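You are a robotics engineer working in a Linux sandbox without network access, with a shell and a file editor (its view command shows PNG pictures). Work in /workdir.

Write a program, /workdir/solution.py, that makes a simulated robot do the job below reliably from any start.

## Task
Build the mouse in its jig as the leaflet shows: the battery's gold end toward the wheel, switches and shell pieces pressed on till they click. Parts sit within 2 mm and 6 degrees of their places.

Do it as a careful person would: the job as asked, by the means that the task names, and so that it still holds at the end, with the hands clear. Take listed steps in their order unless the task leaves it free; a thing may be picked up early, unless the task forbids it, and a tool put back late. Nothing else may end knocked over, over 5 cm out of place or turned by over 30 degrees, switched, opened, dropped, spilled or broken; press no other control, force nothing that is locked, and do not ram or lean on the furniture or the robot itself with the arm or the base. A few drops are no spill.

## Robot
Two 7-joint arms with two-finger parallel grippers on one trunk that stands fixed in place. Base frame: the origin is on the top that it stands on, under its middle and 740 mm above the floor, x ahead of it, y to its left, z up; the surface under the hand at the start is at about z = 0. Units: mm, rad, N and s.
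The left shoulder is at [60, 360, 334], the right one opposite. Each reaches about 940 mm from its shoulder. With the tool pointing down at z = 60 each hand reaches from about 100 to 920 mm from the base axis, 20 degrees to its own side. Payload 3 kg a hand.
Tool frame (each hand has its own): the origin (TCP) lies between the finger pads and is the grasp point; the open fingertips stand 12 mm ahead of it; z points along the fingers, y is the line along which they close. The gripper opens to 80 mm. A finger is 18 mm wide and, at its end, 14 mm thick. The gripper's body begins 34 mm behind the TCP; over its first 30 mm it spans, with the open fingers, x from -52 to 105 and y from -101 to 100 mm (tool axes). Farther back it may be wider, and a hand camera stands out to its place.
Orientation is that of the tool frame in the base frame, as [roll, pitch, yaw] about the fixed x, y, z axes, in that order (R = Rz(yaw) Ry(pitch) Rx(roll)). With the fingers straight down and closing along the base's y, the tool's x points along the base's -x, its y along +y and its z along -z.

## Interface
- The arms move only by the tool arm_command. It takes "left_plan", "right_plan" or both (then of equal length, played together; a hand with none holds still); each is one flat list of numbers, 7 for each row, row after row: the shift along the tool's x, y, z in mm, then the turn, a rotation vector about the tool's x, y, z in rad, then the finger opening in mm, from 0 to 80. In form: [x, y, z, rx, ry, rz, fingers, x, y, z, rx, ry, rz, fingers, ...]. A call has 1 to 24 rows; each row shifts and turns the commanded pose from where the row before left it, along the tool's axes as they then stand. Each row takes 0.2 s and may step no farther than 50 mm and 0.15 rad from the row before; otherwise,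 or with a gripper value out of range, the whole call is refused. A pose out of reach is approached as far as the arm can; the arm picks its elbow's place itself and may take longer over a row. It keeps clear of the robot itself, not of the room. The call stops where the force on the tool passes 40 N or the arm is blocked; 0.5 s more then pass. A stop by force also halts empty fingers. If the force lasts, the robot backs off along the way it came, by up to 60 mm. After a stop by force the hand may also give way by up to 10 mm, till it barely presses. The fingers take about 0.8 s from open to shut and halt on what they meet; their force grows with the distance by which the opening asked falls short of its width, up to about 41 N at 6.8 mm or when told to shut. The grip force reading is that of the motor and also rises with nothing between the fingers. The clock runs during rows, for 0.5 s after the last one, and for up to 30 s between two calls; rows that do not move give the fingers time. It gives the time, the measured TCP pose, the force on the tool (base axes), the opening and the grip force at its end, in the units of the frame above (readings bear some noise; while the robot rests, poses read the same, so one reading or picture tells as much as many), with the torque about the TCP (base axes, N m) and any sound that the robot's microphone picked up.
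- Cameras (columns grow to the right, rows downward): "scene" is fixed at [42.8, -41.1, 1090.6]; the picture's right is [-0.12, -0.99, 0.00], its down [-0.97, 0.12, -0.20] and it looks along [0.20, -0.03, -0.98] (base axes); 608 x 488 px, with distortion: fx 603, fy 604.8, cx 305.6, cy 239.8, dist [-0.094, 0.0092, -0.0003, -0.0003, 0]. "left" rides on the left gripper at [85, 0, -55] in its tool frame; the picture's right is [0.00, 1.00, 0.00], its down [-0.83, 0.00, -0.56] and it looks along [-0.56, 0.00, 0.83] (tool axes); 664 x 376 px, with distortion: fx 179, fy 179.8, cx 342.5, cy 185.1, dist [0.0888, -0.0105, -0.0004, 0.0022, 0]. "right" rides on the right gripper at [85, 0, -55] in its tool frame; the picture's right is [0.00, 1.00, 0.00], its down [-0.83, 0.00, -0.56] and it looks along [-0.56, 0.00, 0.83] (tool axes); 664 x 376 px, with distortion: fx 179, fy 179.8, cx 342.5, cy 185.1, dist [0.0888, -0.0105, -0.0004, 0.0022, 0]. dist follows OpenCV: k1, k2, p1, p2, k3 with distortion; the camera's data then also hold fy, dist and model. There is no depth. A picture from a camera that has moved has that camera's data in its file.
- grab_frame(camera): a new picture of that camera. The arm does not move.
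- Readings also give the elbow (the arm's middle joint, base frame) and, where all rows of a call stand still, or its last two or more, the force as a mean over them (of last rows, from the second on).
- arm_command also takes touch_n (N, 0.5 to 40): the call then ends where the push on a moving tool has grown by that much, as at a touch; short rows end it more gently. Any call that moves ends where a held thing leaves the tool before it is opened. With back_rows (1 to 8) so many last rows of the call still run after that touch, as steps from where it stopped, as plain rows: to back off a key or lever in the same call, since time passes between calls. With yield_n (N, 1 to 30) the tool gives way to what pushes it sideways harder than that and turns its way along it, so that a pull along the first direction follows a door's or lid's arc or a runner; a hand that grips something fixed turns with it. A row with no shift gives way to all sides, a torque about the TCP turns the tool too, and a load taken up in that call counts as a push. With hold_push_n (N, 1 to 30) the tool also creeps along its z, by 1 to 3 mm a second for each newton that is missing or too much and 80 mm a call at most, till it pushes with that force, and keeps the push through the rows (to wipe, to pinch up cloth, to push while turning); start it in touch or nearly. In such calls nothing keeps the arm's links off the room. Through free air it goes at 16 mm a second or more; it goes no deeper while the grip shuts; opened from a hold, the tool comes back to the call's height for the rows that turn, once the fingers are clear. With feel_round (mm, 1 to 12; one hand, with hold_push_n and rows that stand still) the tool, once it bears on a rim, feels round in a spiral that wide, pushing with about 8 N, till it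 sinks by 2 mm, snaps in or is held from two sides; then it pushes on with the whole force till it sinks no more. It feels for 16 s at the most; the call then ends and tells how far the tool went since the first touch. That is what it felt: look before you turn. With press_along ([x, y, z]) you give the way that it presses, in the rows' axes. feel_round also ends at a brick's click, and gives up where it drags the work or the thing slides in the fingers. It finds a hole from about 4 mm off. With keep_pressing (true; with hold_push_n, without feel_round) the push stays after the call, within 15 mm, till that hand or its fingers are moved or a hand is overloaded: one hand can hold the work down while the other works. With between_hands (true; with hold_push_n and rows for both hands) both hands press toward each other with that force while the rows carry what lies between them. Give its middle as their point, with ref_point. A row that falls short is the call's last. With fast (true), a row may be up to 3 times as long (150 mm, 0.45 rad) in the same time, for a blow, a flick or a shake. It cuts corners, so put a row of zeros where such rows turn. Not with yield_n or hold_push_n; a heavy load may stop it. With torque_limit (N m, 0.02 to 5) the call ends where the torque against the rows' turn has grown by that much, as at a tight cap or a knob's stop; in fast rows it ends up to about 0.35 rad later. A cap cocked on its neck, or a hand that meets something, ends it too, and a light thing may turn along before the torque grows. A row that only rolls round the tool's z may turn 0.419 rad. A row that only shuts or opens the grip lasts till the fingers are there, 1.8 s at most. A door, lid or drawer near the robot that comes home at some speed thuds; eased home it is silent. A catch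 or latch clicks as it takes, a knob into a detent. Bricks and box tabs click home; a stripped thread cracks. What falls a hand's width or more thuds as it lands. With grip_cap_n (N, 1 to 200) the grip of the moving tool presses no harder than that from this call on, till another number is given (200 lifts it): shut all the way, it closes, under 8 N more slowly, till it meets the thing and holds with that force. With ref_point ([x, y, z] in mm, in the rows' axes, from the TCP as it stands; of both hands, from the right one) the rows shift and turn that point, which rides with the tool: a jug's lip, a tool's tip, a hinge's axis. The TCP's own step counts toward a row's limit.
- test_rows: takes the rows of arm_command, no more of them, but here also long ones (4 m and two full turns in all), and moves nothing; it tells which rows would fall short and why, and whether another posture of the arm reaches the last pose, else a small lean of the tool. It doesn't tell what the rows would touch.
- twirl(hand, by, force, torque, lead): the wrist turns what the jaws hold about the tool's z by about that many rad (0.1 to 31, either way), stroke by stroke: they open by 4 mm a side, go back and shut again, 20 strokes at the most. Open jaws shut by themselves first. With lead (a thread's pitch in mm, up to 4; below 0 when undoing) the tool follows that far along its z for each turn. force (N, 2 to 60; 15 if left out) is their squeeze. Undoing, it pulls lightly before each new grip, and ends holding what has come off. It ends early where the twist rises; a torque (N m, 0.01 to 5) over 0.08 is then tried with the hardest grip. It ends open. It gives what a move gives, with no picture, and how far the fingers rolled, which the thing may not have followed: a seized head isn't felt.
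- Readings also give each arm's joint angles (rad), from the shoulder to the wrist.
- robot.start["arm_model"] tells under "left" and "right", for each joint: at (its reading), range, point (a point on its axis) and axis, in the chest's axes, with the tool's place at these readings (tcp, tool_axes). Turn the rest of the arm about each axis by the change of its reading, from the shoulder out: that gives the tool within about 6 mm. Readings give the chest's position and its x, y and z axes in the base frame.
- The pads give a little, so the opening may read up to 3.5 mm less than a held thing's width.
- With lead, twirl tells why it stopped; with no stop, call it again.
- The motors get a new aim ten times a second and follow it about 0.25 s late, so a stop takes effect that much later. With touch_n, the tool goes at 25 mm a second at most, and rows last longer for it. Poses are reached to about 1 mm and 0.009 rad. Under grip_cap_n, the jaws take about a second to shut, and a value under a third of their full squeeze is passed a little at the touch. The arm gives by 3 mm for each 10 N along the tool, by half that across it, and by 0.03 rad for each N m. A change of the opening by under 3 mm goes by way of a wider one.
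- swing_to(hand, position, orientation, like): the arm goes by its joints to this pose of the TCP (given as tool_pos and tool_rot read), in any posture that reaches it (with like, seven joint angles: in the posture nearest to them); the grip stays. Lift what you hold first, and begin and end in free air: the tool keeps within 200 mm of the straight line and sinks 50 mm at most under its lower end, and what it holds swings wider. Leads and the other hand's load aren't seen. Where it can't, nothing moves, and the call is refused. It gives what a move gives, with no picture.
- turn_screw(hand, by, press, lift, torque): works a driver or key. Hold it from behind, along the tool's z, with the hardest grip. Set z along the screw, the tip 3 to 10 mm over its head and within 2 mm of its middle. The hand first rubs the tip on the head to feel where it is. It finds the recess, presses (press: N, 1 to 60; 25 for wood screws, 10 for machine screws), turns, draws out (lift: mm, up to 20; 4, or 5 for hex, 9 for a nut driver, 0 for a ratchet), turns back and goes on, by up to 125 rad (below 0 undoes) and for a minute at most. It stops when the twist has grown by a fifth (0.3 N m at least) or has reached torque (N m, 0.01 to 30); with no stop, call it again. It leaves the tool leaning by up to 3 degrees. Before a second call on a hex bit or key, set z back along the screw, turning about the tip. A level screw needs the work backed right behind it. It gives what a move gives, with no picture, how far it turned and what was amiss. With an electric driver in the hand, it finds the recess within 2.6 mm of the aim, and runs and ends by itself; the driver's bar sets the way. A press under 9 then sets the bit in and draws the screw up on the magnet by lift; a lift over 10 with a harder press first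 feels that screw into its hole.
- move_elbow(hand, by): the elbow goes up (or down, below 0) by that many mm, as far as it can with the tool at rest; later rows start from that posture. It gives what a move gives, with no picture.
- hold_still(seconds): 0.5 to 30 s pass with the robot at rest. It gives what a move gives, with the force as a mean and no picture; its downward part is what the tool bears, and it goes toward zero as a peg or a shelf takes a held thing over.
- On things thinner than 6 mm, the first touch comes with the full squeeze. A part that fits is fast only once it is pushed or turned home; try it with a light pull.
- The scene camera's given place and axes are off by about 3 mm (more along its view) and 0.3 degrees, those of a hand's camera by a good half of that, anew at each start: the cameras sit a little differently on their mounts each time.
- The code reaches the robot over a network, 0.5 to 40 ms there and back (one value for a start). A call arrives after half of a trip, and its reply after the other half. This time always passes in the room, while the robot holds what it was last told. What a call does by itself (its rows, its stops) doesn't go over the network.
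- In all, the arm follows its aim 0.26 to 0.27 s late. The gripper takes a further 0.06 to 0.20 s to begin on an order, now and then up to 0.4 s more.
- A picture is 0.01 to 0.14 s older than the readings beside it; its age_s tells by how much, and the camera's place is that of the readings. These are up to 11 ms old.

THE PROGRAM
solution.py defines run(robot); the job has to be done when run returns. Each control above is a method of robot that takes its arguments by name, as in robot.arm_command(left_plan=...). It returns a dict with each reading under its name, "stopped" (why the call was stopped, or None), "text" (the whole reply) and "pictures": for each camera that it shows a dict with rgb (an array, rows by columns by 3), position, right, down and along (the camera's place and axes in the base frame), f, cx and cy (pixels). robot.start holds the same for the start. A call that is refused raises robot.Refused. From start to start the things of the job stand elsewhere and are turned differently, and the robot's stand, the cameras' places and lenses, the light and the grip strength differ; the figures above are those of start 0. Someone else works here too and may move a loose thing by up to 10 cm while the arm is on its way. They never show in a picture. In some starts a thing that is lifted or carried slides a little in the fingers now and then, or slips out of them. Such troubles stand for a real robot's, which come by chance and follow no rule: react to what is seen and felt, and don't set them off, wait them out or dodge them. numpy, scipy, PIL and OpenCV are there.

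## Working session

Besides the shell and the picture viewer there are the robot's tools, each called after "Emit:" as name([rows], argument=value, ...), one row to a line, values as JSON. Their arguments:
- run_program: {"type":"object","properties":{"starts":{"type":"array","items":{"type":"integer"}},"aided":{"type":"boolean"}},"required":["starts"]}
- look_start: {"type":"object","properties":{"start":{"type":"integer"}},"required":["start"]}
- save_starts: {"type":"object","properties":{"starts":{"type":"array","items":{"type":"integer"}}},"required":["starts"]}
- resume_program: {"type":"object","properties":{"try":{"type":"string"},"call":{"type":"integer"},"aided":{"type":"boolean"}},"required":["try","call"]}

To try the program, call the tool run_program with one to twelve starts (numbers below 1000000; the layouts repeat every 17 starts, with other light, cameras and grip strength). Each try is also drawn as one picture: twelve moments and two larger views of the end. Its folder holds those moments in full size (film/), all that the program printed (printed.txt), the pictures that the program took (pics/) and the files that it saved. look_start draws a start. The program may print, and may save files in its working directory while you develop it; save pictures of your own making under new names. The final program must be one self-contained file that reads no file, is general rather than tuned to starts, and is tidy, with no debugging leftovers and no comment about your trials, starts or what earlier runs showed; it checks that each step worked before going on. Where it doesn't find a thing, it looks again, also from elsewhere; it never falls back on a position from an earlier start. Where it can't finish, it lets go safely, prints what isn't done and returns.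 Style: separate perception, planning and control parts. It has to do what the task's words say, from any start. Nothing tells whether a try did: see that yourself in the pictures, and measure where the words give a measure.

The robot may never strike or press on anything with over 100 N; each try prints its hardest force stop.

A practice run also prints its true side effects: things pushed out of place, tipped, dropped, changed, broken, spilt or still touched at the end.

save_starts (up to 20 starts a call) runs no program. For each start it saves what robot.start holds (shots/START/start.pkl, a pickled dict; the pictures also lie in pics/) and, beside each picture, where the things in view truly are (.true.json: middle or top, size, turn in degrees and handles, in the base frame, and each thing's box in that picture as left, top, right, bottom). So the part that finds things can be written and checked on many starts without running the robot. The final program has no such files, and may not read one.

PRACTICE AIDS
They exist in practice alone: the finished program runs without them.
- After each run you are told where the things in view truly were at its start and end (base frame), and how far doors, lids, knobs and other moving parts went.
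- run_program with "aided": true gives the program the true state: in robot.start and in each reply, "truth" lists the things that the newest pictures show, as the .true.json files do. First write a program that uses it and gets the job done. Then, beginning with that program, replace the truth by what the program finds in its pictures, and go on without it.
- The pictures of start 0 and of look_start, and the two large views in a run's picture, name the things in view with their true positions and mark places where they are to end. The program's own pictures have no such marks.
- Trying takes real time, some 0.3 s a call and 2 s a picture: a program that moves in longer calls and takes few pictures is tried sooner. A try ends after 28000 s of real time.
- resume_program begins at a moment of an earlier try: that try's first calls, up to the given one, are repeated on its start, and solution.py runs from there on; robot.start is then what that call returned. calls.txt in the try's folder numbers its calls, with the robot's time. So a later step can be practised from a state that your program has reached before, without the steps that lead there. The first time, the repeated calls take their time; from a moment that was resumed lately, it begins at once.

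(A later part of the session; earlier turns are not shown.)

View /workdir/v/a.jpg

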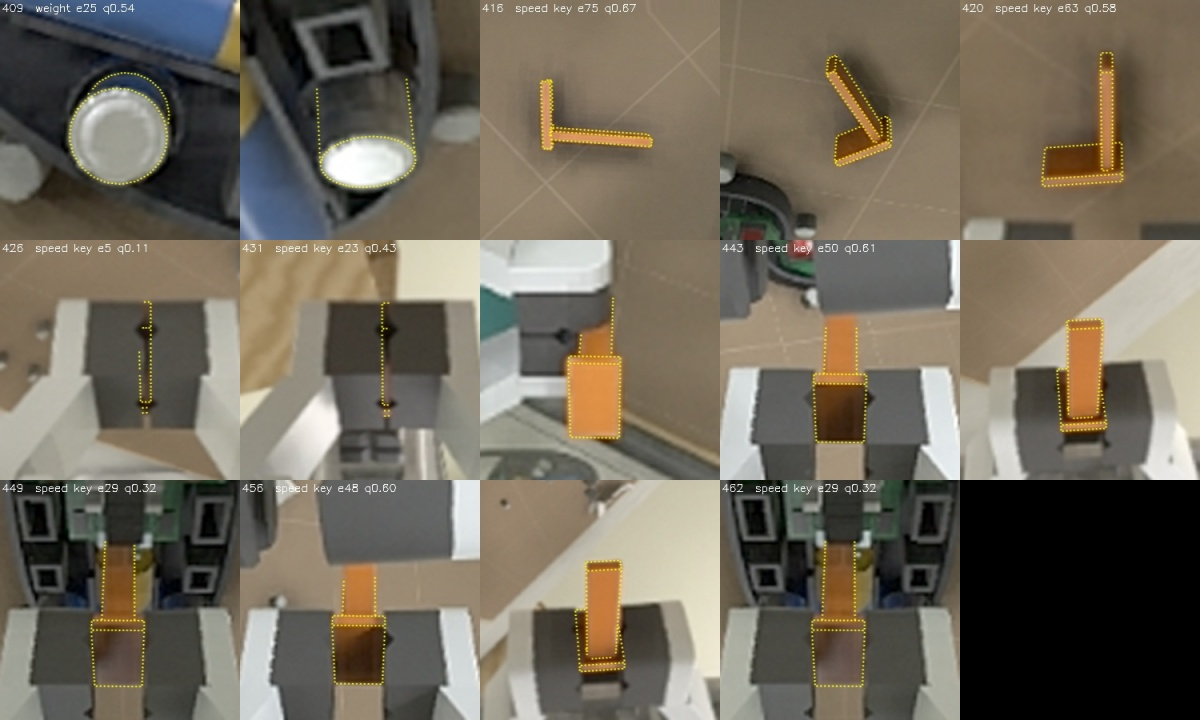

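```bash
cd /workdir && wc -l src/*.py lib.py drv.py dev_a.py && cat src/00_head.py src/10_mesh.py src/15_parts.py
```

```text
    94 src/00_head.py
    83 src/10_mesh.py
   191 src/15_parts.py
    25 src/17_hand.py
   236 src/20_view.py
    74 src/22_calib.py
   217 src/24_fit.py
   179 src/40_kin.py
   146 src/42_grasp.py
   266 src/44_plan.py
   141 src/60_arm.py
   257 src/62_builder.py
    82 lib.py
    26 drv.py
    25 dev_a.py
  2042 total
"""Builds the wireless mouse in its jig with a two-armed robot."""

import functools
import itertools
from dataclasses import dataclass, field

import cv2
import numpy as np
from scipy import ndimage
from scipy.optimize import least_squares
from scipy.spatial import ConvexHull, cKDTree
from scipy.spatial.transform import Rotation


# =============================================================================
# GEOMETRY (millimetres and radians; a pose is a 4 x 4 matrix)
# =============================================================================

X, Y, Z = np.eye(3)
DOWN = np.diag([-1.0, 1.0, -1.0])


def unit(v):
    v = np.asarray(v, float)
    return v / np.maximum(np.linalg.norm(v, axis=-1, keepdims=True), 1e-12)


def turn(vector):
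    return Rotation.from_rotvec(vector).as_matrix()


def turn_vector(matrix):
    return Rotation.from_matrix(matrix).as_rotvec()


def pose(rotation=None, position=(0, 0, 0)):
    result = np.eye(4)
    if rotation is not None:
        result[:3, :3] = rotation
    result[:3, 3] = position
    return result


def inverse(p):
    return pose(p[:3, :3].T, -p[:3, :3].T @ p[:3, 3])


def apply(p, points):
    return np.asarray(points, float) @ p[:3, :3].T + p[:3, 3]


def apply_each(poses, points):
    return points @ poses[:, :3, :3].transpose(0, 2, 1) + poses[:, None, :3, 3]


def shifted(p, shift):
    return pose(p[:3, :3], p[:3, 3] + shift)


def turned_about(p, vector, point):
    rotation = turn(vector)
    return pose(rotation, point - rotation @ point) @ p


def difference(a, b):
    """The shift and the turn that lead from pose b to pose a, in the common axes."""
    return a[:3, 3] - b[:3, 3], turn_vector(a[:3, :3] @ b[:3, :3].T)


def halfway(a, b):
    shift, twist = difference(a, b)
    return pose(turn(twist / 2) @ b[:3, :3], b[:3, 3] + shift / 2)


def separation(a, b):
    return tuple(float(np.linalg.norm(d)) for d in difference(a, b))


def tool_axes(along, closing):
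    along = unit(along)
    closing = unit(closing - along * np.dot(closing, along))
    return np.column_stack([np.cross(closing, along), closing, along])


def box_distance(points, low, high):
    """Signed distance to a box whose edges follow the axes."""
    d = np.maximum(np.asarray(low) - points, points - np.asarray(high))
    return np.linalg.norm(np.maximum(d, 0), axis=-1) + np.minimum(d.max(axis=-1), 0)


def segment_distance(points, a, b):
    a, b = np.asarray(a, float), np.asarray(b, float)
    share = np.clip((points - a) @ (b - a) / np.dot(b - a, b - a), 0, 1)
    return np.linalg.norm(points - a - share[..., None] * (b - a), axis=-1)
def loft(rings, colour, hollow=False):
    """A solid through a series of closed outlines: (vertices, triangles, colour)."""
    rings = np.array(rings, float)
    count, size = rings.shape[:2]
    index = np.arange(count * size).reshape(count, size)
    lower, upper = (index, np.roll(index, -1, 0)) if hollow else (index[:-1], index[1:])
    quads = [np.stack([lower, np.roll(lower, -1, 1), np.roll(upper, -1, 1), upper], -1).reshape(-1, 4)]
    if not hollow:
        i = np.arange(size // 2 - 1)
        cap = np.stack([i, i + 1, size - 2 - i, size - 1 - i], -1)
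        quads += [cap[:, ::-1], cap + index[-1, 0]]
    quads, vertices = np.concatenate(quads), rings.reshape(-1, 3)
    triangles = np.r_[quads[:, :3], quads[:, [0, 2, 3]]]
    if np.linalg.det(vertices[triangles]).sum() < 0:
        triangles = triangles[:, ::-1]
    return vertices, triangles, colour


def rectangle(x, y, width, length):
    return np.array([(-1, -1), (1, -1), (1, 1), (-1, 1)]) * (width / 2, length / 2) + (x, y)


def circle(x, y, radius, sides=20):
    angles = np.arange(sides) * 2 * np.pi / sides
    return np.c_[x + radius * np.cos(angles), y + radius * np.sin(angles)]


def prism(outline, low, high, colour, axis=2):
    return loft([np.insert(np.array(outline, float), axis, level, 1) for level in (low, high)], colour)


def tube(outer, inner, low, high, colour):
    walls = (outer, low), (outer, high), (inner, high), (inner, low)
    return loft([np.insert(outline, 2, level, 1) for outline, level in walls], colour, hollow=True)


def socket(x, y, width, length, wall, low, high, colour):
    return tube(rectangle(x, y, width + 2 * wall, length + 2 * wall), rectangle(x, y, width, length), low, high, colour)


class Shape:
    """A rigid thing made of solids, with what is needed to draw it and to keep clear of it."""

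    def __init__(self, solids):
        starts = np.cumsum([0] + [len(vertices) for vertices, _, _ in solids])
        self.vertices = np.concatenate([vertices for vertices, _, _ in solids])
        self.triangles = np.concatenate([solid[1] + start for solid, start in zip(solids, starts)])
        self.colours = np.concatenate([np.full(len(triangles), colour) for _, triangles, colour in solids])
        a, b, c = self.vertices[self.triangles.T]
        self.normals = unit(np.cross(b - a, c - a))
        self.levels = (self.normals * a).sum(1)
        self.centre = (self.vertices.min(0) + self.vertices.max(0)) / 2
        self.radius = np.linalg.norm(self.vertices - self.centre, axis=1).max()

    def edges(self):
        """The ends of each edge, the two triangles that meet there, and whether it is sharp."""
        ends = np.sort(self.triangles[:, [[0, 1], [1, 2], [2, 0]]].reshape(-1, 2), 1)
        order = np.lexsort(ends.T)
        faces = (order // 3).reshape(-1, 2)
        bend = (self.normals[faces[:, 0]] * self.normals[faces[:, 1]]).sum(1)
        bent = bend < 1 - 1e-7
        return ends[order[::2]][bent], faces[bent], bend[bent] < 0.8

    def skin(self):
        """Points all over the surface, about a millimetre apart."""
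        points = []
        for corners in self.vertices[self.triangles]:
            steps = int(np.linalg.norm(corners - np.roll(corners, 1, 0), axis=1).max()) + 1
            i, j = np.tril_indices(steps + 1)
            points.append(np.c_[steps - i, i - j, j] @ corners / steps)
        points = np.concatenate([self.vertices] + points)
        return points[np.unique(np.round(points), axis=0, return_index=True)[1]]

    def rests(self):
        """The directions that point up when the thing lies still on a table."""
        corners = self.vertices[self.triangles]
        volumes = np.linalg.det(corners)
        faces = ConvexHull(self.vertices - volumes @ corners.sum(1) / (4 * volumes.sum())).equations
        ups = -faces[np.argsort(-faces[:, 3].round(3), kind="stable"), :3]
        return [up for i, up in enumerate(ups) if (ups[:i] @ up < 0.93).all()]
# =============================================================================
# MODELS: the parts, the work board and the hand
# (mouse frame: origin on the board under the base's middle, y toward the nose, z up)
# =============================================================================

DARK, GREY, STEEL, GREEN, RED, ORANGE, TEAL, BLUE, GOLD, CREAM, CLEAR = range(11)
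RIM = 8.0
FLOOR = 2.6
DECK = 9.0
PLATE = 1.7
SOCKET_TOP = 14.1


def block(x, y, width, length, low, high, colour):
    return prism(rectangle(x, y, width, length), low, high, colour)


def squircle(angles, power):
    c, s = np.cos(angles), np.sin(angles)
    radius = (np.abs(c) ** power + np.abs(s) ** power) ** (-1 / power)
    return radius * c, radius * s


def shell(start, size, powers, slope, squareness, cut=None):
    """Rings round a piece of the mouse's dome, from y = start to its tip; with `cut`, only beyond that x."""
    skins = []
    for width, length, height in (size, size - np.sign(size) * (1.7, 2.1, 2.1)):
        way = np.linspace(0, 1, 12)[:, None] ** 1.2 * np.arccos(((cut or 1.5) * 1.01 / width) ** (powers[1] / 2))
        share, half = np.sin(way) ** (2 / powers[0]), width * np.cos(way) ** (2 / powers[1])
        rise = height * (1 - share ** powers[2]) ** (1 / powers[3]) * (1 + slope * share)
        power = squareness[0] + (squareness[1] - squareness[0]) * share
        arc = np.arctan2((1 - (cut / half) ** power) ** (1 / power), cut / half) if cut else np.pi
        x, z = squircle(np.linspace(0, 1, 9 if cut else 17) * arc, power)
        skins.append(np.dstack([half * x, np.broadcast_to(start + length * share, x.shape), RIM + rise * z]))
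    return np.concatenate([skins[0], skins[1][:, ::-1]], 1)


def shell_post(x, y, length, top, colour):
    inner, outer = x - np.sign(x) * 1.9, x + np.sign(x) * 1.9
    return prism([(inner, 2.7), (outer, 2.7), (outer, top - 4.5), (inner, top)], y - length / 2, y + length / 2, colour, 1)


def wheel_forks(x, y, low, colour):
    solids = []
    for side in (-5.6, 5.6):
        solids.append(block(x + side, y, 3.1, 10, max(low, 0), low + 13, colour))
        for end in (-1, 1):
            prong = np.array([(1.7, 13), (5, 13), (5, 17.3), (2.9, 17.3)]) * (end, 1) + (y, low)
            solids.append(prism(prong, x + side - 1.55, x + side + 1.55, colour, 0))
    return solids


PIN_RADIUS = 3.9
PINS = np.insert([(0, 60.8), (0, -60.8), (31.6, 31.05), (-31.6, 31.05), (28.05, -36.3), (-28.05, -36.3)], 2, 5.4, 1)


def base_shape():
    angles = np.arange(56) * 2 * np.pi / 56
    x, y = squircle(angles, np.where(angles < np.pi, 3.24, 1.87))
    outer, inner = (np.c_[(28 - wall) * x, (np.where(y > 0, 57.6, 54.6) - wall) * y - 1.6] for wall in (0, 2))
    solids = [prism(inner, 0, FLOOR, DARK), tube(outer, inner, 0, RIM, DARK),
              socket(0, 10.8, 19.5, 13.4, 0.9, FLOOR, 4.5, DARK), socket(0, -24.6, 15.9, 51.9, 1, FLOOR, 8.3, DARK),
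              socket(0, 51.2, 5.6, 3.2, 1.1, FLOOR, SOCKET_TOP, DARK),
              block(0, -9.5, 6.8, 1.5, FLOOR, 2.7, STEEL), block(0, -9.5, 1.5, 6.8, FLOOR, 2.7, STEEL),
              block(0, -41.6, 4.8, 1.6, FLOOR, 2.7, STEEL),
              block(0, 1.5, 8.1, 0.8, FLOOR, 11.2, STEEL), block(0, -50.9, 6.1, 0.8, FLOOR, 10.1, STEEL)]
    for side in (-1, 1):
        solids += [socket(side * 19.5, 14.5, 4.8, 10.8, 1.2, FLOOR, SOCKET_TOP, DARK),
                   socket(side * 19, -6.3, 4.8, 6.8, 1.2, FLOOR, SOCKET_TOP, DARK),
                   tube(circle(side * 16.7, -24.5, 7.2), circle(side * 16.7, -24.5, 6), FLOOR, 6, DARK),
                   prism(circle(side * 18, 27.6, 2.9, 12), FLOOR, DECK, DARK),
                   prism(circle(side * 18, 27.6, 1.4, 12), DECK, 12.9, DARK),
                   prism(circle(side * 11, 41.9, 2.3, 12), FLOOR, DECK, DARK),
                   block(side * 12, 12, 1.4, 9.8, FLOOR, DECK, DARK)]
    return Shape(solids)


def board_shape():
    wing = np.array([(22, 23.1), (22, 34.7), (17.1, 46)])
    solids = [prism(np.r_[wing, wing[::-1] * (-1, 1)], 0, PLATE, GREEN),
              tube(rectangle(0, 14.3, 26, 17.6), rectangle(0, 11.4, 13.1, 6.1), 0, PLATE, GREEN),
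              socket(0, 20.5, 6.6, 2.6, 1.4, PLATE, 7, DARK)]
    for side in (-1, 1):
        solids += [socket(side * 12.1, 37, 7.2, 13.7, 1.2, PLATE, 2.9, DARK),
                   block(side * 10.5, 11.6, 4.8, 7.1, PLATE, 2.1, DARK),
                   prism(circle(side * 18, 27.6, 1.8, 12), -0.05, PLATE + 0.05, DARK)]
    return Shape(solids + wheel_forks(0, 34.1, PLATE, STEEL))


def button_shape(side):
    rings = shell(4.95, np.array([27.85, 51.4, 31.1]), (3.04, 3.11, 2.65, 2.61), -0.1, (3.0, 1.65), cut=5.2)
    return Shape([loft(rings * (side, 1, 1), CREAM), shell_post(side * 19.5, 14.5, 10, 31, CREAM)])


def cover_shape():
    rings = shell(4.8, np.array([27.8, -60.6, 31.5]), (2.7, 2.13, 2.17, 2.6), 0.135, (3.17, 2.76))
    return Shape([loft(rings, TEAL)] + [shell_post(x, -6.3, 6, 32, TEAL) for x in (-19, 19)])


def nose_shape():
    share = np.linspace(0, 1, 7)
    bow = 56 + 0.4 * share - 2.7 * share ** 4
    outer, inner = np.c_[bow - 5.8 * share ** 2, RIM + 19.1 * share], np.c_[bow - 2 - 3.9 * share ** 2, RIM + 17.2 * share]
    return Shape([prism(np.r_[outer, inner[::-1]], -4.7, 4.7, DARK, 0), block(0, 51.2, 4.8, 2.8, 2.7, 19, DARK)])


def spins(axis, count):
    return [pose(turn(axis * 2 * np.pi * i / count)) for i in range(count)]


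@dataclass(eq=False)
class Kind:
    """A kind of part. A hold is a point between the pads, the span between them, and a cost."""
    name: str
    shape: Shape
    holds: list
    symmetries: list = field(default_factory=lambda: [np.eye(4)])
    round_about: np.ndarray = None
    mirrors: float = 0.1
    rests: list = field(default_factory=list)


def button_kind(name, side):
    holds = [((19.5, 14.5, 9), 10 * Y, 0), ((16, 22, 22.5), (21.9, 0, -28.9), 0.5), ((16, 30.5, 13), (-21, 51, 0), 0),
             ((17, 30.5, 13), (-13, 53, 0), 0.2)]
    mirror = np.array([side, 1, 1])
    return Kind(name, button_shape(side), [(point * mirror, span * mirror, cost) for point, span, cost in holds],
                rests=[unit((-0.94, -0.14, -0.305) * mirror)])


BASE = Kind("base", base_shape(), [])
LENS = Kind("lens", Shape([block(0, 0, 18, 12, 0, 3.8, CLEAR), block(0, 0, 12, 4.8, 3.8, 15, CLEAR)]),
            [((0, 0, 12.5), 5 * Y, 0), ((0, 0, 12.5), 12 * X, 0.6), ((0, 0, 2), 12 * Y, 0.5), ((0, 0, 2), 18 * X, 0.5)],
            spins(Z, 2))
CIRCUIT = Kind("circuit board", board_shape(),
               [((0, 34.1, 12), 14 * X, 0), ((0, 29, 1), 44 * X, 0.5), ((0, 13, 1), 26 * X, 0.6), ((0, 26, 1), 40 * Y, 0.5)])
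SWITCH = Kind("switch", Shape([block(0, 0, 5.9, 12.7, 0, 8.7, RED), block(0, 0, 2.7, 2, 8.7, 9.5, CREAM)]),
              [((0, 0, 6.6), 13 * Y, 0), ((0, 0, 6.6), 6 * X, 0), ((0, 0, 2), 13 * Y, 0.2), ((0, 4, 4.4), 6 * X, 0.3)],
              spins(Z, 2))
WHEEL = Kind("wheel", Shape([prism(circle(0, 0, 11.6, 28), -3.5, 3.5, DARK, 0), prism(circle(0, 0, 8.7), -3.6, 3.6, GREY, 0),
                             prism(circle(0, 0, 1.4, 12), -7, 7, GREY, 0)]),
             [((0, 0, 7.5), 7 * X, 0), ((0, 0, 0), 23 * Y, 0.5)], [a @ b for a in spins(X, 12) for b in spins(Z, 2)], X)
BATTERY = Kind("battery", Shape([prism(circle(0, 0, 7), -24.2, 9.7, BLUE, 1), prism(circle(0, 0, 7), 9.7, 24.3, GOLD, 1),
                                 prism(circle(0, 0, 2.3, 12), 24.3, 25, STEEL, 1)]),
               [((0, 0, 0), 14 * X, 0), ((0, -13, 0), 14 * X, 0.4), ((0, 13, 0), 14 * X, 0.4)], spins(Y, 24), Y)
WEIGHT = Kind("weight", Shape([prism(circle(0, 0, 5.45), -6.9, 6.9, STEEL)]),
              [((0, 0, 5.4), 11 * X, 0), ((0, 0, 0), 11 * X, 0)], [a @ b for a in spins(Z, 12) for b in spins(X, 2)], Z, 0.7)
KEY = Kind("speed key", Shape([block(0, 0, 5.8, 2.1, 0, 25, ORANGE),
                               prism([(3, 24.3), (3, 26.4), (-13, 27.9), (-13, 25.8)], -4.5, 4.5, ORANGE, 0)]),
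           [((0, 0, 5), 2 * Y, 0), ((0, 0, 12), 2 * Y, 0), ((0, 0, 5), 6 * X, 0.3), ((0, -5, 26.1), 9 * X, 0),
            ((0, -5, 26.1), (0, 16, -1.5), 0.4)])
NOSE = Kind("nose strip", nose_shape(), [((0, 54.6, 10), 9 * X, 0.1), ((0, 53.5, 17), 9 * X, 0), ((0, 50.5, 23), 9 * X, 0.1)])
LEFT_BUTTON, RIGHT_BUTTON = button_kind("left button", -1), button_kind("right button", 1)
COVER = Kind("palm cover", cover_shape(), [((0, -4, 13), 56 * X, 0)])
KINDS = LENS, CIRCUIT, SWITCH, WHEEL, BATTERY, WEIGHT, KEY, NOSE, LEFT_BUTTON, RIGHT_BUTTON, COVER


@dataclass(eq=False)
class Step:
    """A part's place in the mouse. Its foot enters the seat `lead` above it; from `drop` above, it may be let go."""
    kind: Kind
    place: tuple
    foot: tuple
    lead: float
    drop: float = 0.0
    clicks: bool = False


STEPS = [Step(LENS, (0, 11, FLOOR), (0, 0, 0), 2),
         Step(CIRCUIT, (0, 0, DECK), (0, 22, 0), 8.5),
         Step(SWITCH, (-12.1, 37, DECK + PLATE), (0, 0, 0), 1.5, clicks=True),
         Step(SWITCH, (12.1, 37, DECK + PLATE), (0, 0, 0), 1.5, clicks=True),
         Step(WHEEL, (0, 34.1, DECK + 15.8), (0, 0, -6), 14),
         Step(BATTERY, (0, -24.7, FLOOR + 7), (0, 0, 0), 8.6, 3),
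         Step(WEIGHT, (-16.7, -24.5, FLOOR + 6.9), (0, 0, -6.9), 4.6, 2.4),
         Step(WEIGHT, (16.7, -24.5, FLOOR + 6.9), (0, 0, -6.9), 4.6, 2.4),
         Step(KEY, (0, 20.5, DECK + PLATE), (0, 0, 0), 5.2, clicks=True),
         Step(NOSE, (0, 0, 0), (0, 51.2, 2.7), 11.4, clicks=True),
         Step(LEFT_BUTTON, (0, 0, 0), (-19.5, 14.5, 2.7), 11.4, 4, clicks=True),
         Step(RIGHT_BUTTON, (0, 0, 0), (19.5, 14.5, 2.7), 11.4, 4, clicks=True),
         Step(COVER, (0, 0, 0), (0, -6.3, 2.7), 11.4, clicks=True)]

BOARD_LOW, BOARD_HIGH = np.array([-400, -110, -12]), np.array([400, 210, 0])
LEAFLET_FOOT = pose(turn(Z * np.pi / 2), (0, 226, -12))
WHEEL_STAND = pose(None, (-85, 5, 14.1))
HOLDERS = Shape([block(x, y, width, length, 0, height, GREY) for xs, ys, width, length, height in (
    ((-110, 110), (75,), 7, 13, 11.1), ((-117.2, 117.2), (80.3,), 4, 4, 5.4), ((-106.4, 106.4), (112.1,), 4, 4, 5.4),
    ((-244, -206), (40,), 7, 9, 11.1), ((-241.1, -208.9), (-1.9,), 4, 4, 5.4), ((-161, -139), (5,), 6, 44, 8.1),
    ((-185, -140), (-60,), 12.1, 19, 2.7), ((78.6, 97.3), (-53, -17), 3.2, 5.8, 7), ((150,), (5,), 8, 6, 11.1),
    ((150,), (10.7,), 4, 4, 5.4), ((210,), (5,), 9, 5, 6.7)) for x in xs for y in ys]
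    + wheel_forks(-85, 5, -0.3, GREY) + [prism(circle(x, y, 3.75), 0, 5.9, GREY) for x, y, _ in PINS])
```

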